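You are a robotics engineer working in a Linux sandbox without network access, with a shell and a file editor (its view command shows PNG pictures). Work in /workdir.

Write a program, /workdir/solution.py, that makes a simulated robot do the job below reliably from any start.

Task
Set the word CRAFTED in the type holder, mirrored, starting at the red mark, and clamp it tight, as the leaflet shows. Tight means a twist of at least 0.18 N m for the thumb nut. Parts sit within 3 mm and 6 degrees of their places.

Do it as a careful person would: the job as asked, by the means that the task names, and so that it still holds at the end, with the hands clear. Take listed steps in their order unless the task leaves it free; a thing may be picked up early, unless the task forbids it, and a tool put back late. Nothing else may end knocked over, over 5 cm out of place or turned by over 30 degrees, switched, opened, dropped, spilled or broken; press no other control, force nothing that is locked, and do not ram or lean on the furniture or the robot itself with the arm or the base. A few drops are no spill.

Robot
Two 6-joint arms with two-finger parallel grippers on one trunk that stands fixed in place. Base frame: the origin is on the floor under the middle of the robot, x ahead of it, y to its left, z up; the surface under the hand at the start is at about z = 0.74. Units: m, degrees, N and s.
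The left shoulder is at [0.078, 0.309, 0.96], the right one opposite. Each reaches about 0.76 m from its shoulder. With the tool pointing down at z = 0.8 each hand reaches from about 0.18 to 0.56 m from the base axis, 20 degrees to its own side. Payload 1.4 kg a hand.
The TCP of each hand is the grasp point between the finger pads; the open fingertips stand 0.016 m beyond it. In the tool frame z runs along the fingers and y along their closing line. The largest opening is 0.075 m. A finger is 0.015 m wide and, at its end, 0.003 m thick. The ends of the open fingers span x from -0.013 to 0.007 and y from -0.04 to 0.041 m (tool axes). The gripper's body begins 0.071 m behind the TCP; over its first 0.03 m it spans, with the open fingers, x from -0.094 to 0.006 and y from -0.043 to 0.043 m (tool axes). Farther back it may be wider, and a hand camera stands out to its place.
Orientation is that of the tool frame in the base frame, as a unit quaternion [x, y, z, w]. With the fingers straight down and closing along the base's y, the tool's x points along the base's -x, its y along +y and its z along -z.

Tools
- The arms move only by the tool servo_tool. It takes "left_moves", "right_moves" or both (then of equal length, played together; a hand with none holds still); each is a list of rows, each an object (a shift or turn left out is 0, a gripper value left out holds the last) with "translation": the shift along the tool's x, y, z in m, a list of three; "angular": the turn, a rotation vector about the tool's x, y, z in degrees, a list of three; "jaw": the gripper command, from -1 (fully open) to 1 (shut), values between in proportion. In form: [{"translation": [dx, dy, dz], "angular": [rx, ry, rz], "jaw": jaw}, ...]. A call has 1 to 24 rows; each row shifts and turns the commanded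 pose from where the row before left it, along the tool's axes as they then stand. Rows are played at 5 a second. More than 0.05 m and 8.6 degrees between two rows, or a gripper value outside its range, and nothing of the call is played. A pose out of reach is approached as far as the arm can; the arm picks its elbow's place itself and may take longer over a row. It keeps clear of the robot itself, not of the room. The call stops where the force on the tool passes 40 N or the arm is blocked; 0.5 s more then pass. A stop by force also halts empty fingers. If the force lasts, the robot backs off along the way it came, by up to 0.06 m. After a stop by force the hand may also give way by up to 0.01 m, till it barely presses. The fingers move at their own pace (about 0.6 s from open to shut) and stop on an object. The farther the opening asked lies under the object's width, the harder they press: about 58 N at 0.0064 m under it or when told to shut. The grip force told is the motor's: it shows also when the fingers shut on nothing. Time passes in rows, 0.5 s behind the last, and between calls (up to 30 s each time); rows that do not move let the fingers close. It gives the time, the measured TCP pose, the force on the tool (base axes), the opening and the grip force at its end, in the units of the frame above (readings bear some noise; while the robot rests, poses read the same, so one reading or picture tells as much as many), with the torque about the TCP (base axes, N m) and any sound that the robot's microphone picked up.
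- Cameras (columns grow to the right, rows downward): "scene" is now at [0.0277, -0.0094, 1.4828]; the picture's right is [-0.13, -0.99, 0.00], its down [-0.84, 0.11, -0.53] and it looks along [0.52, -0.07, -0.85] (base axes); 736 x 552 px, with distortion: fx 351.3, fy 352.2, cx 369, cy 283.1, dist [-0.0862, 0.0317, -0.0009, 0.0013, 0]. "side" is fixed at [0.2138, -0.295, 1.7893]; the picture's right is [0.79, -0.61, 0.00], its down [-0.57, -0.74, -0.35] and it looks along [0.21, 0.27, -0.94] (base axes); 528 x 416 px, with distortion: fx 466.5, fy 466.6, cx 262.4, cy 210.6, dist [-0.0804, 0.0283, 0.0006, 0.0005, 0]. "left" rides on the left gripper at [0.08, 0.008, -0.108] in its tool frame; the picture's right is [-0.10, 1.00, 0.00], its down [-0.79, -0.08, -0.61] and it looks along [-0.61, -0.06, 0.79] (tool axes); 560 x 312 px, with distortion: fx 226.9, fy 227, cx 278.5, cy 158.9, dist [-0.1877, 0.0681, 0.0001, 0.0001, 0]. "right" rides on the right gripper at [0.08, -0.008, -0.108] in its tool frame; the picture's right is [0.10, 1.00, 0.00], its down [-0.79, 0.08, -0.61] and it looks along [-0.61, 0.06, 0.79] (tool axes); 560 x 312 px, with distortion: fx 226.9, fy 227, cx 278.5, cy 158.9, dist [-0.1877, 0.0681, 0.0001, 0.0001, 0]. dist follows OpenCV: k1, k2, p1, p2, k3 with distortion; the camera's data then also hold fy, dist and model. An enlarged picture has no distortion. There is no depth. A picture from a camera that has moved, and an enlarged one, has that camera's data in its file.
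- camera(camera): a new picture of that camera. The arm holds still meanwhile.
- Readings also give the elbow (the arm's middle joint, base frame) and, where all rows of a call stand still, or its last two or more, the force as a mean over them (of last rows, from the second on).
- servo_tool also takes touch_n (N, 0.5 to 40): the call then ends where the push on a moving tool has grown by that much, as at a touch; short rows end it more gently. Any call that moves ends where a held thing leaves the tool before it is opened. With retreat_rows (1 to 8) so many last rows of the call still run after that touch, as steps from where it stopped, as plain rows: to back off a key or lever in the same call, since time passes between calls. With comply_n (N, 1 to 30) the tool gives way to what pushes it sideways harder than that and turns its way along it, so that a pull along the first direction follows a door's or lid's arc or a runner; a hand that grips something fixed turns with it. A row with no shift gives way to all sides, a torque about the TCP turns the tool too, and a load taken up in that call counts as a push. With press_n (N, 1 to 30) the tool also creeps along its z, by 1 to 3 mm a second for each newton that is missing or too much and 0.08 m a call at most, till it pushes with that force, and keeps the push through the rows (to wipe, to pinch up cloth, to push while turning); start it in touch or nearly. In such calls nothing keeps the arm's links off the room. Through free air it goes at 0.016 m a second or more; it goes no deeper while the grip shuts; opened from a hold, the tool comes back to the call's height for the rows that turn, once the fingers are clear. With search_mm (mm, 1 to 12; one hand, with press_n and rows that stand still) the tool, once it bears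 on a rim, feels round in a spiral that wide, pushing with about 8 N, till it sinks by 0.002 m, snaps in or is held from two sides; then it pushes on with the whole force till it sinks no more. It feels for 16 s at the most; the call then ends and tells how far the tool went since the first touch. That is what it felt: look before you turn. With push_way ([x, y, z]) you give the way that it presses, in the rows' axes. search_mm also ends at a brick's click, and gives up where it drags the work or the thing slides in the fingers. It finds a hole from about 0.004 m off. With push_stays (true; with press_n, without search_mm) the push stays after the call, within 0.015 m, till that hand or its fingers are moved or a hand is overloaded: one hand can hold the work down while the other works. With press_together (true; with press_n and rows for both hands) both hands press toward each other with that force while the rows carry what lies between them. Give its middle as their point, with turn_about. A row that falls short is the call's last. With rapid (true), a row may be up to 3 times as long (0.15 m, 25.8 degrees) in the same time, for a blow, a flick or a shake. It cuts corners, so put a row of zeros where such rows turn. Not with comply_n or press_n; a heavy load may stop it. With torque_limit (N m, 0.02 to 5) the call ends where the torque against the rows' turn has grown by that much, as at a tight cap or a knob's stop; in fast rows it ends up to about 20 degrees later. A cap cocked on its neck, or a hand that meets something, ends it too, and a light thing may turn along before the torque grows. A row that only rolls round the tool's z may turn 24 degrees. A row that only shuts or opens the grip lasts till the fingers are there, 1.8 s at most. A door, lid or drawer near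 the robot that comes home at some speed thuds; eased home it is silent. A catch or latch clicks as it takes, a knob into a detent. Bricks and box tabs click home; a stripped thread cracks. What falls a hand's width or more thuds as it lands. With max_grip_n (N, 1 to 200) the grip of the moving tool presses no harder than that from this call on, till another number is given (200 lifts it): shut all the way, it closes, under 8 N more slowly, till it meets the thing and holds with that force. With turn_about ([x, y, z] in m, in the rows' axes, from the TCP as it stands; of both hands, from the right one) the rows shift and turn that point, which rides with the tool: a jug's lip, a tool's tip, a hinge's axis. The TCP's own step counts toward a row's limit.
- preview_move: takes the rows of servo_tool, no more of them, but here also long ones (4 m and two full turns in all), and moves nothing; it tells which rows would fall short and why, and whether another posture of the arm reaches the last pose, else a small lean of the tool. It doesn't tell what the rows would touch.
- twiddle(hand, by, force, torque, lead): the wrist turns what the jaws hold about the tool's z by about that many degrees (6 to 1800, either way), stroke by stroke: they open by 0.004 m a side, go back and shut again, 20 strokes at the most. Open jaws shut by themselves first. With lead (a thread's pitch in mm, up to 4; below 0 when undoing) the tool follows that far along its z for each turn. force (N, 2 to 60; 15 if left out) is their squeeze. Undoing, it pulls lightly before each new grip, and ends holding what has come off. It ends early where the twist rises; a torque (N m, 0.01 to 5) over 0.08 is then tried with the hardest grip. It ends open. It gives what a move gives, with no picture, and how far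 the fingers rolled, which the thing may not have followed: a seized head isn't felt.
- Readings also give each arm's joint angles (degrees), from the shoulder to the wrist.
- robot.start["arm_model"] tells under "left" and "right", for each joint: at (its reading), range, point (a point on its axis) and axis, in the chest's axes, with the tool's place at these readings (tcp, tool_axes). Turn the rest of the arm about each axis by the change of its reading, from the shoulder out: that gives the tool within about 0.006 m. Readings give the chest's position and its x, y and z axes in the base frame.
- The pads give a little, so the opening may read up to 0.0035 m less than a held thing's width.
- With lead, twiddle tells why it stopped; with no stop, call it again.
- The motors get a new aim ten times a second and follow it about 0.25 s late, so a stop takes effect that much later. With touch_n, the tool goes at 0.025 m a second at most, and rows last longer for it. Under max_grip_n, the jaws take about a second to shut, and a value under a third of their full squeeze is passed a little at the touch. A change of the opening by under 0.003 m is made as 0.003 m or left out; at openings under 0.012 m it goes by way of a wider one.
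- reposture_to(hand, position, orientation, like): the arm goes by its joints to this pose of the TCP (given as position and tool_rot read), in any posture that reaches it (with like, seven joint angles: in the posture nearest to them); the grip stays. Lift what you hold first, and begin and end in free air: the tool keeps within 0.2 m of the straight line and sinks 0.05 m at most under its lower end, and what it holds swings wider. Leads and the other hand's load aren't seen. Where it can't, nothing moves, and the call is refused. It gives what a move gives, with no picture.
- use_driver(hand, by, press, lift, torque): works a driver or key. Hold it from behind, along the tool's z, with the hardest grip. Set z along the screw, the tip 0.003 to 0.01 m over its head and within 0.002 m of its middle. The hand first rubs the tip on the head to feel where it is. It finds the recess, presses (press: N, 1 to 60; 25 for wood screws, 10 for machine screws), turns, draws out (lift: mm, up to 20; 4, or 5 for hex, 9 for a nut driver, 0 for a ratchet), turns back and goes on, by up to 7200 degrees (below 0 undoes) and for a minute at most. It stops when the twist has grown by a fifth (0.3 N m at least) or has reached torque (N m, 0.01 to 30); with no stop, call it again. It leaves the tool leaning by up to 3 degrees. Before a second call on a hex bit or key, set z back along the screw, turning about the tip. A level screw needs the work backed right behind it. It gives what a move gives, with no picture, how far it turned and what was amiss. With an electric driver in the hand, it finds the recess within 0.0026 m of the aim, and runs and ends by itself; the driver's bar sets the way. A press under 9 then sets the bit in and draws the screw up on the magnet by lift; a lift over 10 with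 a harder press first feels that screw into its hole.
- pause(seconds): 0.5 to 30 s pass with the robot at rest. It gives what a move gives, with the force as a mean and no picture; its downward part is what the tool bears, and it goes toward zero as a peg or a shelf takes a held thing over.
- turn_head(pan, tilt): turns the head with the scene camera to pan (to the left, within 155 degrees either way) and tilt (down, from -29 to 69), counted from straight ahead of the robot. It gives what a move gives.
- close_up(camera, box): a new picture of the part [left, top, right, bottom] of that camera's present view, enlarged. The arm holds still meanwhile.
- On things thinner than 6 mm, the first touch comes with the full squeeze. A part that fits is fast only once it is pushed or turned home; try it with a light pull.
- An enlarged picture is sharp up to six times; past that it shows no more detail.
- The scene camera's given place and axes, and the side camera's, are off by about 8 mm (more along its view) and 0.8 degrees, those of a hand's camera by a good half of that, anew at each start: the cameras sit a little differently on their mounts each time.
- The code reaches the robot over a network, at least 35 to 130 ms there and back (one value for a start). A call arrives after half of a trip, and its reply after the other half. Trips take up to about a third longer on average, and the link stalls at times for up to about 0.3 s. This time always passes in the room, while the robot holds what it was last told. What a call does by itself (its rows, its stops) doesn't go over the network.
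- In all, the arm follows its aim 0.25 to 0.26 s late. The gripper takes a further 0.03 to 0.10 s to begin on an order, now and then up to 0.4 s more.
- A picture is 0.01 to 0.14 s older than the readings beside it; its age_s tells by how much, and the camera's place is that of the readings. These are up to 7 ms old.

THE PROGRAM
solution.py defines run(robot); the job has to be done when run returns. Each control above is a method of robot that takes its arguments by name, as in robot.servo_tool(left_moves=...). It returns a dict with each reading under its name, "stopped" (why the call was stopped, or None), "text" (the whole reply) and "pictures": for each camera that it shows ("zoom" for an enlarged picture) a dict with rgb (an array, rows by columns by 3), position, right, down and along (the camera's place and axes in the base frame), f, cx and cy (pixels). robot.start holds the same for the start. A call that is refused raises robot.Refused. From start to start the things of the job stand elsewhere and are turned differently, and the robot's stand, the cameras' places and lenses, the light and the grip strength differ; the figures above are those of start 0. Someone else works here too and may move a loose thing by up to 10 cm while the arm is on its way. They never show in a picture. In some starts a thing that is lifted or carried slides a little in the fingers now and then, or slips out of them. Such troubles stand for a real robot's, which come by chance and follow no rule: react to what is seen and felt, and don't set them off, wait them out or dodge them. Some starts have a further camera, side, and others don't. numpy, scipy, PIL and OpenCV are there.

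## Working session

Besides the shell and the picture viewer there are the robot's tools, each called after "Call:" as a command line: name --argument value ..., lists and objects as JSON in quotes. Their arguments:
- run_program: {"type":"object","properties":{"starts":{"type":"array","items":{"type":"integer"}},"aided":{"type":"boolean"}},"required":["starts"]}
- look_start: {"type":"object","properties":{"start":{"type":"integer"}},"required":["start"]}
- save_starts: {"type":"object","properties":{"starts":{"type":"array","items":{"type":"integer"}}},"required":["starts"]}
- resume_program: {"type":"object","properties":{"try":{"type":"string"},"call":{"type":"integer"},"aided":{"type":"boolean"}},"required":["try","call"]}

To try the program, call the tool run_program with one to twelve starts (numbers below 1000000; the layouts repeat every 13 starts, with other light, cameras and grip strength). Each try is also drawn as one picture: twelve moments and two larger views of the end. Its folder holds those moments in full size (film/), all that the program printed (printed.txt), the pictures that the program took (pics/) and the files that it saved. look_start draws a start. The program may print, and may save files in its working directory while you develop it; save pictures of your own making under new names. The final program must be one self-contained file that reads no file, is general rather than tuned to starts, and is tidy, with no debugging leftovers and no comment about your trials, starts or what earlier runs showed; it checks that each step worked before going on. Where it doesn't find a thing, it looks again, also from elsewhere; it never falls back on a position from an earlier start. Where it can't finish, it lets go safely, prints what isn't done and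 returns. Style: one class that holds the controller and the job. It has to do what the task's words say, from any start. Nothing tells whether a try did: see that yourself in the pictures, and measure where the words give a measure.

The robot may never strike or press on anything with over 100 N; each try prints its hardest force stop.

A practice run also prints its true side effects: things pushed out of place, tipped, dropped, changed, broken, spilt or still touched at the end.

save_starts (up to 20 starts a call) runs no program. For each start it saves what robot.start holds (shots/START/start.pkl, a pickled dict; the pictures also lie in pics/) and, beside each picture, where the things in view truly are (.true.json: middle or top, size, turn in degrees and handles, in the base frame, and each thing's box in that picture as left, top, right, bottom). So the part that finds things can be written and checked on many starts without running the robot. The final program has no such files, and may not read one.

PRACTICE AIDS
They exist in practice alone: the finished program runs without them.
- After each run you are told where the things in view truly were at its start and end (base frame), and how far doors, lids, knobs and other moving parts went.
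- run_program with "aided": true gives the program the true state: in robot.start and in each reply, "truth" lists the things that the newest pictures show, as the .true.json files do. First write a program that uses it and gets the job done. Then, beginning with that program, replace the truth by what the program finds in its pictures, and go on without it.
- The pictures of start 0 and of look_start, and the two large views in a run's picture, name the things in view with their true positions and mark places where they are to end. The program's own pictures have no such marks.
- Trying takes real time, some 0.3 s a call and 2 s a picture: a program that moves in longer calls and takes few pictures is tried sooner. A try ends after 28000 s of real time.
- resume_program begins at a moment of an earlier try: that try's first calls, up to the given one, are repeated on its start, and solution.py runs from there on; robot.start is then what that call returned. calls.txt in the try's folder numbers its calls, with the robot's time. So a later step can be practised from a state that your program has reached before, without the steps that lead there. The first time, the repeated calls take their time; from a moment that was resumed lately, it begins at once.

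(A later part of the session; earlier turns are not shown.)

```bash
cd /workdir && cat src/c_find.py src/d_arm.py
```

```text
# ---------------------------------------------------------------- finding things in the head's pictures

PATCH = 0.5 * MM
FACE_ANGLES = np.arange(0, 360, 6)
STANCES = {"upright": np.eye(3), "side": turn("y", 90), "front": turn("y", 98) @ turn("z", 90), "head": turn("y", 180)}
LYING = ("side", "front")


def thing(name, form, T, stance="upright", doubt=spread_of([0.0015, 0.0015, 0.0007], [0.2, 0.2, 2.5]), support=0.0):
    """Something in the room. doubt is the covariance of its pose, tried lists the names that were found not to fit it."""
    return Record(identity=object(), name=name, form=form, T=T, stance=stance, doubt=doubt, support=support, sure=False, tried=[])


def kinds_of(name):
    """The ways in which a thing may rest, as (name, shape, stance). A letter that doesn't stand is just a brass piece of its width."""
    if name == "nut":
        return [(name, nut_shape(), stance) for stance in ("upright", "side")]
    fallen = ("brass", piece_shape("brass", WIDTHS[name])) if name in GLYPHS else (name, piece_shape(name))
    return [(name, piece_shape(name), "upright")] + [(*fallen, stance) for stance in (*LYING, "head")]


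def block(name, outline, height, slant=(0, 0)):
    """An obstacle over an outline on the table (m); its top may be shifted by slant."""
    corners = [(*(p + np.multiply(k, slant)), TABLE + k * height) for p in outline for k in (0, 1)]
    corners = np.array(corners) / MM
    return thing(name, Record(hulls=[planes_of(corners)], tones=[0], corners=corners * MM), pose())


def middle_of(item):
    corners = item.form.corners
    return apply(item.T, (corners.min(0) + corners.max(0)) / 2)


def resting(form, stance, place, yaw):
    """The pose of a shape that rests with its middle over a place on the ground."""
    R = turn("z", yaw) @ stance
    middle = R @ (form.corners.min(0) + form.corners.max(0)) / 2
    return pose([place[0] - middle[0], place[1] - middle[1], place[2] - (form.corners @ R[2]).min()], R)


def materials(view, cloth):
    """Masks of what the picture shows, told by each pixel's colour beside that of the table's cloth."""
    level = np.log(cv2.GaussianBlur(view.rgb, (0, 0), 0.7) + 4) - np.log(cloth + 4)
    warm, cold = level[..., 0] - level[..., 1], level[..., 2] - level[..., 1]
    red = (warm > 0.65) & (cold > -0.35)
    return Record(green=(warm < 0.09) & (np.abs(cold) < 0.09), red=red, brass=(cold < -0.42) & ~red,
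                  wood=(warm > 0.2) & (cold < -0.04) & (cold > -0.42) & ~red,
                  grey=(warm + cold > 0.15) & (cold > 0.03) & ~red, light=level[..., 1])


def morph(mask, operation, size):
    return cv2.morphologyEx(mask.astype(np.uint8), operation, cv2.getStructuringElement(cv2.MORPH_ELLIPSE, (size, size))) > 0


def blobs(mask, least=1):
    """The pixel lists of a mask's connected parts, the largest first."""
    count, labels, stats, _ = cv2.connectedComponentsWithStats(mask.astype(np.uint8))
    order = sorted(range(1, count), key=lambda k: -stats[k, 4])
    return [np.argwhere(labels == k)[:, ::-1].astype(float) for k in order if stats[k, 4] >= least]


def filled(view, pixels, margin=0):
    """The mask of the convex hull of some pixels, widened by margin."""
    mask = np.zeros(view.rgb.shape[:2], np.uint8)
    cv2.fillConvexPoly(mask, cv2.convexHull(np.round(np.clip(pixels, -9000, 9000)).astype(np.int32)), 1)
    return morph(mask, cv2.MORPH_DILATE, 2 * margin + 1)


def silhouette(view, item, margin=0):
    return filled(view, project(view, apply(item.T, item.form.corners)), margin)


def oblong(view, pixels, z):
    """Middle, direction of the long side, length and corners of the rectangle around pixels at height z."""
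    rectangle = cv2.minAreaRect((on_plane(view, pixels, z)[:, :2] / MM).astype(np.float32))
    middle, (a, b), angle = rectangle
    return Record(middle=np.array(middle) * MM, yaw=angle + 90 * (b > a), length=max(a, b) * MM, width=min(a, b) * MM,
                  corners=cv2.boxPoints(rectangle).astype(float) * MM)


def fit(view, form, T, spread, covers=(), reach=0.0, reaches=(5, 4, 3, 2, 2)):
    """Fit one shape to one picture, after a search within reach (m) if one is given."""
    start = best_shift(view, form, T, covers, reach)[1] if reach else T
    return refine([(view, [(form, pose())])], start, T, spread, covers, reaches)


def slopes(image):
    return np.stack([cv2.Sobel(image, cv2.CV_32F, *order, scale=0.125) for order in ((1, 0), (0, 1))])


@cache
def face_patterns():
    """The brightness slopes of each letter's face at each angle, as rows of unit length."""
    rows = []
    for outlines in GLYPHS.values():
        for angle in FACE_ANGLES:
            mask = np.zeros((160, 160), np.uint8)
            corners = [np.array(outline) * MM @ turn("z", angle)[:2, :2].T * 4 / PATCH + 79.5 for outline in outlines]
            cv2.fillPoly(mask, [np.round(16 * c).astype(np.int32) for c in corners], 255, shift=4)
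            face = cv2.resize(mask, (40, 40), interpolation=cv2.INTER_AREA).astype(np.float32)
            rows.append(unit(slopes(cv2.GaussianBlur(face, (0, 0), 0.8)).ravel()))
    return np.array(rows, np.float32)


def read_face(view, place, z, reach, expected=None):
    """The letter that best matches a face at height z within reach of a place, with its score, middle and yaw."""
    n = int(reach / PATCH)
    steps = (np.arange(-n - 20, n + 20) + 0.5) * PATCH
    x, y = np.meshgrid(place[0] + steps, place[1] + steps)
    soft = sample(view.soft, project(view, np.stack([x, y, np.full_like(x, z)], -1)))
    slope = slopes(soft[..., 1] - 0.3 * soft[..., 2])
    slope /= np.sqrt((slope ** 2).sum(0) + 0.25 ** 2)
    windows = sliding_window_view(slope, (2, 40, 40)).reshape((2 * n + 1) ** 2, -1)
    scores = (face_patterns() @ windows.T).reshape(len(GLYPHS), len(FACE_ANGLES), 2 * n + 1, 2 * n + 1) / 20
    name, score = max(zip(GLYPHS, scores), key=lambda pair: pair[1].max() + 0.05 * (pair[0] == expected))
    angle, row, column = np.unravel_index(score.argmax(), score.shape)
    return Record(name=name, score=float(score.max()), yaw=FACE_ANGLES[angle], place=np.array(place[:2]) + (np.array([column, row]) - n) * PATCH)


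def locate(view, form, T, spread, covers, reach, axis=UP):
    """The best fit of a shape near pose T; where the first try is poor, it is tried turned about an axis, nearer and farther."""
    size = np.ptp(form.corners, axis=0).max()
    swing, depth = min(np.degrees(0.006 / size), 10), unit(T[:3, 3] - view.T[:3, 3]) * reach / 3
    best = None
    for angle, nearer in ((0, 0), (1, 0), (-1, 0), (0, 1), (0, -1), (2, 0), (-2, 0), (1, 1), (-1, 1), (1, -1), (-1, -1)):
        start = nudged(T, np.r_[depth * nearer, np.radians(swing * angle) * np.asarray(axis)])
        start = best_shift(view, form, start, covers, reach)[1]
        found = refine([(view, [(form, pose())])], start, T, spread, covers, (9, 8, 6, 5, 4, 3, 2, 2))
        if best is None or found.support > best.support:
            best = found
        if best.support > 0.66:
            break
    return best


def cloth_colour(view):
    """The colour of the table's cloth: the median of the greenest pixels."""
    rgb = cv2.GaussianBlur(view.rgb, (0, 0), 2)[::3, ::3].reshape(-1, 3)
    green = np.log((rgb[:, 1] + 4) ** 2 / (rgb[:, 0] + 4) ** 1.5 / (rgb[:, 2] + 4) ** 0.5)
    tint = np.log(rgb[:, 2] + 4) - np.log(rgb[:, 1] + 4)
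    chosen = green > np.quantile(green, 0.85) - 0.04
    return np.median(rgb[chosen & (np.abs(tint - np.median(tint[chosen])) < 0.1)], 0)


def sight_of(view, closer):
    """A wide view sorted into materials, with the part that shows the table; closer takes a close view of a point."""
    seen = materials(view, cloth_colour(view))
    table = morph(filled(view, blobs(morph(seen.green, cv2.MORPH_OPEN, 5))[0]), cv2.MORPH_ERODE, 9)
    table &= on_plane(view, np.indices(table.shape)[::-1].transpose(1, 2, 0), TABLE)[..., 0] > 0.25
    return Record(view=view, materials=seen, table=table, closer=closer, close_views=[])


def dark_bars(sight):
    """Rectangles around the long dark things."""
    seen = sight.materials
    dark = morph((seen.red | ~seen.green & ~seen.brass & (seen.light < -0.12)) & sight.table, cv2.MORPH_OPEN, 3)
    bars = [oblong(sight.view, pixels, TABLE + 0.016) for pixels in blobs(dark, 500)]
    return [bar for bar in bars if 0.19 < bar.length < 0.3]


def close_view(sight, point):
    """A close view that shows the point well inside; a new one is only taken if none does."""
    for view in sight.close_views:
        if inside(view, project(view, point), 0.035 * view.f / np.linalg.norm(point - view.T[:3, 3])):
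            return view
    sight.close_views.append(sight.closer(point))
    return sight.close_views[-1]


def differences(before, view):
    """Where a view differs from an earlier one of the same camera pose."""
    if before is None:
        return np.ones(view.rgb.shape[:2], bool)
    change = cv2.GaussianBlur(np.log(view.rgb + 12) - np.log(before.rgb + 12), (0, 0), 1.0)
    return np.abs(change - np.median(change, (0, 1))).max(2) > 0.11


# ---------------------------------------------------------------- the arms
# Joints, in degrees: swing, shoulder, elbow, wrist pitch, wrist side, roll.

ARM_BASES = {"left": (0.06, 0.3, 0), "right": (0.06, -0.3, 0)}
SHOULDER_OUT, UPPER_ARM, FOREARM, WRIST, HAND, HAND_OFFSET = 0.02, 0.264, 0.2523, 0.074, 0.1663, 0.044
ELBOW_CROOK = np.radians(13.76)
DOWN = np.diag([-1.0, 1.0, -1.0])

# Friction and play make a joint's end place depend on the way it came, so exact moves always end in these directions.
APPROACH = np.array([-1, 1, 1, -1, 1, 1])
BACK_OFF = np.array([1.3, 0, 1.5, 0, 1.8, 1.6])
LAG_ON, LAG_BACK = np.array([0.42, 1.5, 0.65, 1.25, 1.2, 0.82]), np.array([0.43, 1.9, 1.25, 1.35, 1.2, 0.9])
PLAY = np.array([0.185, 0, 0, 0, 0.175, 0.12])

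# An arm's error: six joint offsets, a shift of its base, and a twist of the tool that holds only near the present posture.
LOCAL_DOUBT = spread_of(0.0025, 0.7)
ARM_DOUBT = block_diag(np.diag([2.0, 2, 2, 2.5, 2.5, 2]) ** 2, np.eye(3) * 0.01 ** 2, LOCAL_DOUBT)


def fk(base, q):
    swing, shoulder, elbow, wrist, side, roll = np.radians(q)
    out, left = np.array([np.cos(swing), np.sin(swing), 0]), np.array([-np.sin(swing), np.cos(swing), 0])
    fore, pitch = shoulder + elbow - ELBOW_CROOK, shoulder + elbow + wrist - np.pi / 2
    ahead, under = np.cos(pitch) * out - np.sin(pitch) * UP, -np.sin(pitch) * out - np.cos(pitch) * UP
    centre = (base + (SHOULDER_OUT + UPPER_ARM * np.sin(shoulder) + FOREARM * np.sin(fore)) * out
              + (UPPER_ARM * np.cos(shoulder) + FOREARM * np.cos(fore)) * UP + WRIST * ahead)
    z, y0 = np.cos(side) * ahead + np.sin(side) * left, np.cos(side) * left - np.sin(side) * ahead
    x, y = np.cos(roll) * under + np.sin(roll) * y0, np.cos(roll) * y0 - np.sin(roll) * under
    return pose(centre + HAND * z + HAND_OFFSET * x, np.column_stack([x, y, z]))


def ik(base, T):
    """Joints for a pose or an array of poses; out of reach, the elbow comes out straight."""
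    x, z = T[..., :3, 0], T[..., :3, 2]
    centre = T[..., :3, 3] - HAND * z - HAND_OFFSET * x - base
    swing = np.arctan2(centre[..., 1], centre[..., 0])
    out = np.stack([np.cos(swing), np.sin(swing), 0 * swing], -1)
    side = np.arcsin(np.clip((z * np.cross(UP, out)).sum(-1), -1, 1))
    pitch = np.arctan2(-z[..., 2], (z * out).sum(-1))
    r = np.hypot(centre[..., 0], centre[..., 1]) - SHOULDER_OUT - WRIST * np.cos(pitch)
    h = centre[..., 2] + WRIST * np.sin(pitch)
    fold = np.arccos(np.clip((r * r + h * h - UPPER_ARM ** 2 - FOREARM ** 2) / (2 * UPPER_ARM * FOREARM), -1, 1))
    shoulder = np.arctan2(r, h) - np.arctan2(FOREARM * np.sin(fold), UPPER_ARM + FOREARM * np.cos(fold))
    elbow = fold + ELBOW_CROOK
    under = -np.sin(pitch)[..., None] * out - np.cos(pitch)[..., None] * UP
    roll = np.arctan2((np.cross(under, x) * z).sum(-1), (under * x).sum(-1))
    return np.degrees(np.stack([swing, shoulder, elbow, pitch - shoulder - elbow + np.pi / 2, side, roll], -1))


def jacobian(base, q):
    """The tool's twist for a degree of each joint."""
    T = fk(base, q)
    return np.column_stack([gap(T, fk(base, q + 0.01 * joint)) / 0.01 for joint in np.eye(6)])


def lifted(base, q, rise):
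    """Joints that put the TCP straight above where q has it, by the shoulder and the wrist alone."""
    q = np.array(q, float)
    goal = fk(base, q)[:3, 3] + rise * UP
    for _ in range(3):
        at = fk(base, q)[:3, 3]
        moves = np.column_stack([fk(base, q + np.eye(6)[k])[:3, 3] - at for k in (1, 3)])
        q[[1, 3]] += np.linalg.lstsq(moves, goal - at, rcond=None)[0]
    q[3] = np.clip(q[3], -84, 84)
    return q


def strain(q):
    """A cost that grows as joints near their limits, and is infinite where they leave no room to work."""
    q = np.asarray(q)
    room = np.stack([q[..., 2] - 26, 150 - q[..., 2], 79 - np.abs(q[..., 3]), 78 - np.abs(q[..., 4]),
                     112 - np.abs(q[..., 5]), q[..., 1] + 25, 75 - np.abs(q[..., 0])], -1)
    cost = np.maximum(1 - room / [25, 10, 10, 15, 15, 10, 10], 0) ** 2 @ [3.5, 1, 1, 1, 1, 1, 1]
    return np.where(room.min(-1) < 0, np.inf, cost)


def between(a, b, count):
    return [a + (b - a) * (i + 1) / count for i in range(count)]


def rows_to(arm, T):
    """Rows of servo_tool that lead the arm's commanded pose on to T, rounded as finely as the robot takes them."""
    way, rows = gap(arm.aim, T), []
    for left in range(int(max(np.linalg.norm(way[:3]) / 0.048, np.degrees(np.linalg.norm(way[3:])) / 8.4)) + 1, 0, -1):
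        step = inv(arm.aim) @ nudged(arm.aim, gap(arm.aim, T) / left)
        shift, spin = step[:3, 3].round(4), np.degrees(rotvec(step[:3, :3])).round(2)
        arm.aim = arm.aim @ pose(shift, Rotation.from_rotvec(np.radians(spin)).as_matrix())
        rows.append({"translation": shift.tolist(), "angular": spin.tolist()})
    return rows


def jaw_for(opening):
    return float(np.clip(1 - opening / 0.038, -1, 1))


@lru_cache(1024)
def hand_turn(yaw, tilt):
    """The tool's axes with its closing line level: pointing down, tipped by tilt towards the heading yaw."""
    return turn("z", yaw) @ turn("y", -tilt) @ DOWN


def finger_face(step):
    """Points (x, z in mm) that fill the side view of a finger up to the gripper's body."""
    outline = np.array([(6.5, -71), (6.5, 8), (4.8, 15), (0, 16.5), (-9.8, 11.65), (-28.6, -13.7), (-94, -71)], np.float32)
    rim = [p + (q - p) * k for p, q in loop(outline) for k in np.arange(0, 1, step / np.linalg.norm(q - p))]
    grid = [(x, z) for x in np.arange(-30, 7, step) for z in np.arange(-14, 16, step)]
    return np.array(rim + [p for p in grid if cv2.pointPolygonTest(outline, p, False) > 0], float)


PAD = finger_face(1.0) * MM


@lru_cache(64)
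def hand_points(opening_mm):
    """Points on the fingers, and on the gripper's body and the camera, in the tool frame."""
    face = finger_face(5.0)
    thickness = np.interp(face[:, 1], [-54, -30, -13.7, 16.5], [24.5, 14.5, 7.5, 3.1])
    fingers = [np.column_stack([face[:, 0], s * (opening_mm / 2 + k * thickness), face[:, 1]]) for s in (-1, 1) for k in (0, 1)]
    body = [(x, y, z) for x, z in ((-94, -71), (-94, -101), (6, -71)) for y in range(-44, 45, 11)]
    camera = [(x, y, z) for x, z in ((69, -116), (80, -108), (91, -99), (100, -110), (108, -122)) for y in range(-24, 25, 12)]
    wrist = [point for z in (-140, -200) for point in ring(-44, 0, z, 40, 8)]
    return np.concatenate(fingers) * MM, np.array(body + camera + wrist) * MM


def clearance(points, obstacles):
    """The least distance from each set of points (last axis but one) to the obstacles, up to 0.03 m."""
    low, high = points.min(-2), points.max(-2)
    least = np.full(points.shape[:-2], 0.03)
    for item in obstacles:
        corners = apply(item.T, item.form.corners)
        near = np.all((low < corners.max(0) + 0.03) & (high > corners.min(0) - 0.03), -1)
        local = apply(inv(item.T), points[near])
        close = np.all((local > item.form.corners.min(0) - 0.03) & (local < item.form.corners.max(0) + 0.03), -1)
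        distance = np.full(close.shape, 0.03)
        distance[close] = np.min([(local[close] @ planes[:, :3].T + planes[:, 3]).max(-1) for planes in item.form.hulls], 0)
        least[near] = np.minimum(least[near], distance.min(-1))
    return least


def grip_pose(place, yaw, tilt, low, high, front=None, back=None):
    """The tool's pose with the fingertips down to height low on a thing that reaches up to high.

    What the pads cover is centred over place; or, along the heading, it ends at front or begins at back from there.
    """
    R = hand_turn(0, tilt)
    ahead, up = PAD @ R[0, [0, 2]], PAD @ R[2, [0, 2]]
    covered = ahead[up - up.min() < high - low]
    shift = front - covered.max() if front is not None else back - covered.min() if back is not None else -covered.mean()
    return flat([place[0], place[1], low - up.min()], yaw) @ pose([shift, 0, 0], R)


def bearing(item):
    """The heading that a thing's grips are counted from: towards its head if it lies, else its x."""
    return heading(item.T[:3, 2]) if item.stance in LYING else yaw_of(item.T)


def grip_on(item, swivel, tilt):
    """The tool's pose on a thing. Along the row, the pads stay clear of a piece's side that meets its neighbour."""
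    corners, yaw = apply(item.T, item.form.corners), bearing(item) + swivel
    foot, top = corners[:, 2].min(), corners[:, 2].max()
    if item.stance in LYING:
        edge = {0: {"back": 0.0135}, 180: {"front": -0.0135}}.get(swivel)
        return grip_pose(item.T[:3, 3] if edge else middle_of(item), yaw, tilt, foot + 0.0035, top, **edge or {})
    if item.name not in WIDTHS:
        return grip_pose(middle_of(item), yaw, tilt, foot + (0.002 if item.name == "nut" else -0.0025), top)
    side = (WIDTHS[item.name] / 2 - 1) * MM
    edge = {0: {"front": side}, 180: {"back": -side}}.get(swivel, {})
    return grip_pose(middle_of(item), yaw, tilt, foot + np.interp(tilt, [45, 55], [0.0143, 0.0193]), min(top, foot + 0.027), **edge)


def width_across(item, tool):
    """The least and the greatest width that the jaws may find on a thing."""
    corners = item.form.corners
    if item.name in WIDTHS:
        corners = corners[corners[:, 2] > 0.0125] if abs(item.T[:3, 2] @ tool[:3, 1]) < 0.1 else corners
    span = np.ptp(apply(item.T, corners) @ tool[:3, 1])
    square = item.name == "nut" or np.abs(item.T[:3, :3].T @ tool[:3, 1]).max() > 0.985
    doubt = 0.0025 * (item.name == "brass")
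    return (span if square else 0.012) - doubt, span + doubt


def set_down_pose(form, hold, place, yaw, tilt):
    """The tool's pose that rests a held shape on the table at a place."""
    tool = pose(R=hand_turn(yaw, tilt))
    corners = apply(tool @ hold, form.corners)
    return shifted(tool, [*(place - corners.mean(0)[:2]), TABLE - corners[:, 2].min()])
```

```bash
cd /workdir && cat src/e_job.py
```

```text
# ---------------------------------------------------------------- the job

TRAVEL_HEIGHT = TABLE + 0.052
OVERVIEW = (0.5, 0.0, TABLE)
STAND = block("robot's stand", np.array([(-0.2, -0.42), (-0.2, 0.42), (0.2, 0.42), (0.2, -0.42)]), 0.135)
SWIVELS, TILTS = np.arange(0, 360, 15), np.arange(-40, 56, 5)
AWKWARD = 0.5 * ((TILTS - 15) / 35) ** 2
SPOTS = np.array([(x, y) for x in np.arange(0.29, 0.48, 0.03) for y in np.arange(-0.28, 0.29, 0.04)])
SPARE = 0.005


def spot_efforts(base):
    """How hard it is for an arm to work on the table, by spot, heading and tilt."""
    tools = np.array([[grip_pose((0, 0), yaw, tilt, TABLE + 0.012, TABLE + 0.027) for tilt in TILTS] for yaw in SWIVELS])
    return np.array([strain(ik(base - [*spot, 0], tools)) for spot in SPOTS]) + AWKWARD


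def onward(efforts, ends):
    """The cost of going on from each spot and heading, given what each grip (arm, swivel, tilt) costs at its far end."""
    return np.min([(np.roll(efforts, -k, 2) + ends[:, None, None, k]).min((0, 3)) for k in range(len(SWIVELS))], 0) + 1.5


def setback(reason):
    """A step went wrong in a way that a new look at the table may mend."""
    raise InterruptedError(reason)


class Typesetter:
    """Sets the word in the holder and clamps it: look at the table, do the next thing that is missing, look again."""

    def __init__(self, robot):
        self.robot = robot
        self.reply = robot.start
        self.lenses = robot.start["pictures"]
        self.arms = [self.new_arm(name) for name in ARM_BASES]
        self.head = None
        self.overview = None
        self.holder = self.plate = self.plate_home = None
        self.fixtures, self.boards, self.loose, self.row = [], [], [], []
        self.nuts, self.tight = {}, []
        self.plate_on = False
        self.detours = self.stalls = 0
        self.efforts = np.array([spot_efforts(arm.base) for arm in self.arms])

    # ------------------------------------------------------------ readings and motion

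    def new_arm(self, name):
        base = np.add(ARM_BASES[name], [0, 0, self.reply["chest position"][2]])
        T = self.reading(name)
        q = ik(base, T)
        return Record(name=name, base=base, outward=np.sign(base[1]), read=q, slack=np.zeros(6), goal=q, aim=T, way=np.zeros(6), lag=LAG_ON.copy(),
                      error=np.zeros(15), doubt=ARM_DOUBT.copy(), looked_from=q, eye=inv(T) @ camera_pose(self.lenses[name]),
                      opening=0.075, held=None, hold=None, hold_known=False, parked=False, calibrated=False)

    def reading(self, name):
        return pose(self.reply[name + "_position"], Rotation.from_quat(self.reply[name + "_tool_rot"]).as_matrix())

    def call(self, control, **arguments):
        reply = getattr(self.robot, control)(**arguments)
        if "left_position" in reply:
            self.reply = reply
            for arm in self.arms:
                arm.read = ik(arm.base, self.reading(arm.name))
                arm.opening = reply[arm.name + "_gripper_width"]
        return reply

    def true_pose(self, arm, q):
        """Where the fingers are when the links stand at q, by what the hand's camera has shown so far."""
        return nudged(shifted(fk(arm.base, q + arm.error[:6]), arm.error[6:9]), arm.error[9:])

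    def tool(self, arm):
        return self.true_pose(arm, arm.read + arm.slack)

    def joints_for(self, arm, T):
        """The joint readings at which the fingers come to T, at the end of an exact move."""
        return ik(arm.base, shifted(nudged(T, -arm.error[9:]), -arm.error[6:9])) - arm.error[:6] + APPROACH * PLAY

    def play(self, arm, rows, **options):
        """Send rows to the robot. Gives the reason if the arm stopped early; the command then rests at the measured pose."""
        arm.parked = False
        for first in range(-(-len(rows) % 24), len(rows), 24):
            stopped = self.call("servo_tool", **{arm.name + "_moves": rows[max(first, 0):first + 24]}, **options)["stopped"]
            if stopped:
                arm.goal, arm.aim, arm.way = arm.read, self.reading(arm.name), np.zeros(6)
                return stopped
        return None

    def follow(self, arm, path, jaw=None, **options):
        """Lead the joints along a path, each aimed ahead by its lag."""
        rows = []
        for q in path:
            arm.way = np.where(np.abs(q - arm.goal) > 0.03, np.sign(q - arm.goal), arm.way)
            rows += rows_to(arm, fk(arm.base, q + arm.way * np.where(arm.way == APPROACH, arm.lag, LAG_BACK)))
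            arm.slack, arm.goal = np.clip(arm.slack - (q - arm.goal), -PLAY, PLAY), q
        if jaw is not None:
            rows[0]["jaw"] = jaw
        return self.play(arm, rows, **options)

    def relax(self, arm):
        """Take the command back to where the hand is, so that it neither presses nor springs when the jaws open."""
        arm.goal, arm.way = arm.read, np.zeros(6)
        self.play(arm, rows_to(arm, self.reading(arm.name)))

    def move(self, arm, path, **options):
        stopped = self.follow(arm, path, **options)
        if stopped:
            setback(f"the {arm.name} arm {stopped}")

    def set_jaw(self, arm, opening, **options):
        self.call("servo_tool", **{arm.name + "_moves": [{"jaw": jaw_for(opening)}] * 3}, **options)

    def upwards(self, arm, rise, step=0.012):
        count = int(abs(rise) / step) + 1
        return [lifted(arm.base, arm.goal, rise * (i + 1) / count) for i in range(count)]

    def hand_cloud(self, arm):
        """Points of the hand and of what it holds, in the tool frame."""
        points = list(hand_points(round(arm.opening / MM)))
        if arm.held:
            points.append(apply(arm.hold, arm.held.form.corners))
        return np.concatenate(points)

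    def travel(self, arm, q, jaw=None):
        """Go to joints q, or to straight above them, just high enough to pass over everything."""
        cloud = self.hand_cloud(arm)

        def lowest(joints):
            return apply(self.true_pose(arm, joints), cloud)[:, 2].min()

        def route(corners):
            line = [p for a, b in zip(corners, corners[1:]) for p in between(a, b, int(np.max(np.abs(b - a) / [4, 5, 6, 7, 7, 7.5])) + 1)]
            heights = np.linspace(*np.maximum([lowest(arm.goal), lowest(q)], TRAVEL_HEIGHT), len(line) + 1)[1:]
            return [lifted(arm.base, p, height - lowest(p)) for p, height in zip(line, heights)]

        def room(path):
            return clearance(np.array([apply(self.true_pose(arm, p), cloud) for p in path]), self.fixtures + [STAND]).min()

        def drawn_in(joints):
            return joints + 0.5 * (np.r_[joints[0], 15, 95, 55, joints[4:]] - joints)

        path = route([arm.goal, q])
        if room(path) < 0.015:
            path = max(path, route([arm.goal, drawn_in(arm.goal), drawn_in(q), q]), key=room)
        rise = TRAVEL_HEIGHT - lowest(arm.goal)
        self.move(arm, (self.upwards(arm, rise) if rise > 0.002 else []) + path, jaw=jaw)

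    def settle(self, arm, q, tolerance=None, tries=4):
        """Come down on joints q from just above; with a tolerance (m), again and again until the readings agree."""
        for _ in range(tries):
            height = fk(arm.base, arm.goal)[2, 3] - fk(arm.base, q)[2, 3]
            path = self.upwards(arm, 0.036 - height) if height < 0.03 else []
            top, middle = lifted(arm.base, q, max(height, 0.036)) - APPROACH * BACK_OFF, lifted(arm.base, q, 0.021)
            self.move(arm, path + [top - APPROACH * 0.2, top] + between(top, middle, 5) + between(middle, q, 5))
            arm.lag = np.clip(arm.lag + 0.4 * APPROACH * (q - arm.read), LAG_ON - 1.2, LAG_ON + 1.2)
            miss = gap(fk(arm.base, q), fk(arm.base, arm.read))
            if tolerance is None or np.linalg.norm(miss[:3] * [1, 1, 0.5]) < tolerance:
                return

    def park(self, arm):
        if not arm.parked:
            self.travel(arm, np.array([40 * arm.outward, -5, 105, 73, 0, 0]))
            arm.parked = True

    # ------------------------------------------------------------ pictures

    def zoom(self, camera, eye, point, times):
        """A view of a camera at pose eye, enlarged around a point."""
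        lens = self.lenses[camera]
        local = apply(inv(eye), point)
        xy = local[:2] / max(local[2], 0.02)
        xy /= max(1.0, np.linalg.norm(xy) / 1.3)
        r2 = xy @ xy
        pixel = np.array([lens["cx"], lens["cy"]]) + lens["f"] * xy * (1 + lens["dist"][0] * r2 + lens["dist"][1] * r2 * r2)
        size = np.array(lens["rgb"].shape[1::-1])
        half = size / times / 2
        pixel = np.clip(pixel, half, size - half)
        return view_of(self.call("close_up", camera=camera, box=np.r_[pixel - half, pixel + half].tolist())["pictures"]["zoom"], eye)

    def obstacles(self, without=None):
        items = [self.holder, self.plate, *self.row, *self.nuts.values(), *self.loose, *self.fixtures]
        items = [item for item in items if item and not (item.name == "unknown" and self.on_holder(item))]
        return [item for item in items if item is not without and all(item is not arm.held for arm in self.arms)]

    def mounted(self):
        """What sits in its place in the holder."""
        return [*self.row, *[self.plate] * self.plate_on, *self.nuts.values()]

    def assembly(self):
        """The shape of the holder with its row and its plate."""
        parts = [self.holder, *self.row, *[self.plate] * self.plate_on]
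        return joined([(item.form, inv(self.holder.T) @ item.T) for item in parts])

    def covers(self, arm, item):
        """What may hide parts of a thing from the hand's camera."""
        tool = self.tool(arm)
        skipped = self.fixtures + [*self.row, *[self.plate] * self.plate_on] * (item is self.holder)
        parts = [(other.form, other.T) for other in self.obstacles(item) if other not in skipped and apart(other.T, item.T) < 0.2]
        if arm.held and arm.held is not item:
            parts.append((arm.held.form, tool @ arm.hold))
        return parts + [(finger_shape(round(arm.opening / MM, 1)), tool)]

    def calibrate_eye(self, arm):
        """Find where the hand's camera really sits, from its view of the fingertips."""
        self.travel(arm, ik(arm.base, pose([0.36, 0.2 * arm.outward, TABLE + 0.13], hand_turn(0, -5))))
        sights = []
        for opening in (0.016, 0.04, 0.075):
            self.set_jaw(arm, opening + 0.001)
            view = self.zoom(arm.name, arm.eye, [0, 0, 0.003], 3.2)
            sights.append((view, [(finger_shape(round(arm.opening / MM, 1)), pose())]))
        view, ((form, _),) = sights[-1]
        starts = [best_shift(view, form, pose(arm.eye[:3, 2] * depth * MM), (), 0.014)[1] for depth in range(-15, 16, 5)]
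        fits = [refine(sights, T, pose(), spread_of(0.01, 0.2), reaches=(10, 8, 6, 6, 4, 4, 3, 2, 2)) for T in starts]
        best = max(fits, key=lambda result: result.support)
        if best.support < 0.4:
            setback(f"the {arm.name} camera doesn't show the fingertips clearly")
        arm.eye = inv(best.T) @ arm.eye

    def error_map(self, arm, item):
        """How a thing's seen pose shifts with each part of the arm's error."""
        lever = np.eye(6)
        lever[:3, 3:] = np.cross(item.T[:3, 3] - self.tool(arm)[:3, 3], np.eye(3))
        return lever @ np.hstack([jacobian(arm.base, arm.read + arm.error[:6]), np.eye(6)[:, :3], np.eye(6)])

    def glance(self, arm, point, times):
        """A new view of the hand's camera. What was known of the arm's error fades with the way it has come since the last."""
        keep = np.exp(-np.linalg.norm(arm.read - arm.looked_from) / 40)
        fade = np.diag([1] * 9 + [keep] * 6)
        arm.error, arm.looked_from = fade @ arm.error, arm.read
        fresh = block_diag(np.eye(6) * 0.1 ** 2, np.eye(3) * 1e-7, (1 - keep ** 2) * LOCAL_DOUBT + spread_of(0.0008, 0.15))
        arm.doubt = fade @ arm.doubt @ fade + fresh
        return self.zoom(arm.name, self.tool(arm) @ arm.eye, point, times)

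    def look(self, arm, item, reach, view):
        """Find a thing in a view of the hand's camera, and share what differs between the thing's pose and the arm's error."""
        view.T = self.tool(arm) @ arm.eye
        H = self.error_map(arm, item)
        spread = item.doubt + H @ arm.doubt @ H.T
        form = self.assembly() if item is self.holder else item.form
        found = locate(view, form, item.T, 4 * spread, self.covers(arm, item), reach)
        if found.support < 0.42 or found.count < 40:
            return False
        seen = inv(view.T) @ found.T
        along = np.r_[unit(item.T[:3, 3] - view.T[:3, 3]), 0, 0, 0]
        noise = found.spread + spread_of(0.0001, 0.1) + np.outer(along, along) * 0.0005 ** 2
        miss = gap(item.T, found.T)
        own = item.doubt
        if miss @ np.linalg.solve(spread + noise, miss) > 40:
            own = own + spread_of([0.02, 0.02, 0.004], [3, 3, 20])
        weight = np.linalg.inv(own + H @ arm.doubt @ H.T + noise)
        before = item.T
        for _ in range(3):
            miss = gap(item.T, self.tool(arm) @ arm.eye @ seen)
            arm.error = arm.error - arm.doubt @ H.T @ weight @ miss
            item.T = nudged(item.T, own @ weight @ miss)
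        for part in self.mounted() * (item is self.holder):
            part.T = item.T @ inv(before) @ part.T
        arm.doubt = arm.doubt - arm.doubt @ H.T @ weight @ H @ arm.doubt
        return True

    def look_at_held(self, arm, view):
        """Measure how the held thing sits in the fingers. Once that is known, its distance is kept unless it has clearly slid."""
        tool, item = self.tool(arm), arm.held
        view.T, item.T = tool @ arm.eye, tool @ arm.hold
        axes, covers = block_diag(tool[:3, :3], tool[:3, :3]), self.covers(arm, item)
        free = axes @ spread_of([0.002, 0.0007, 0.002], [1.5, 5, 1.5]) @ axes.T
        found = locate(view, item.form, item.T, free, covers, 0.006, axis=tool[:3, 1])
        if arm.hold_known:
            along = np.r_[unit(item.T[:3, 3] - view.T[:3, 3]), 0, 0, 0]
            same = fit(view, item.form, item.T, spread_of(0.0002, 0.3) - np.outer(along, along) * 0.000199 ** 2, covers, reaches=(3, 2, 2))
            found = found if found.support > same.support + 0.12 else same
        if found.support < 0.3:
            return False
        arm.hold, arm.hold_known = inv(tool) @ found.T, True
        return True

    def calibrate_arm(self, arm):
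        """Learn the arm's joint offsets from the holder, seen from two postures."""
        towards = self.holder.T[:3, 3] - arm.base
        distance = min(np.linalg.norm(towards[:2]) - 0.06, 0.47)
        place = arm.base * [1, 1, 0] + turn("z", heading(towards)) @ [distance, 0, TABLE + 0.13]
        seen = 0
        for swivel, tilt in ((0, 18), (-35, 25), (30, 12), (0, 30)):
            self.travel(arm, self.joints_for(arm, pose(place, hand_turn(heading(towards) + swivel * arm.outward, tilt))))
            seen += self.look(arm, self.holder, 0.02 if seen else 0.05, self.glance(arm, middle_of(self.holder), 1.4))
            if seen == 2:
                return
        if not seen:
            setback(f"the {arm.name} camera doesn't find the holder")
```

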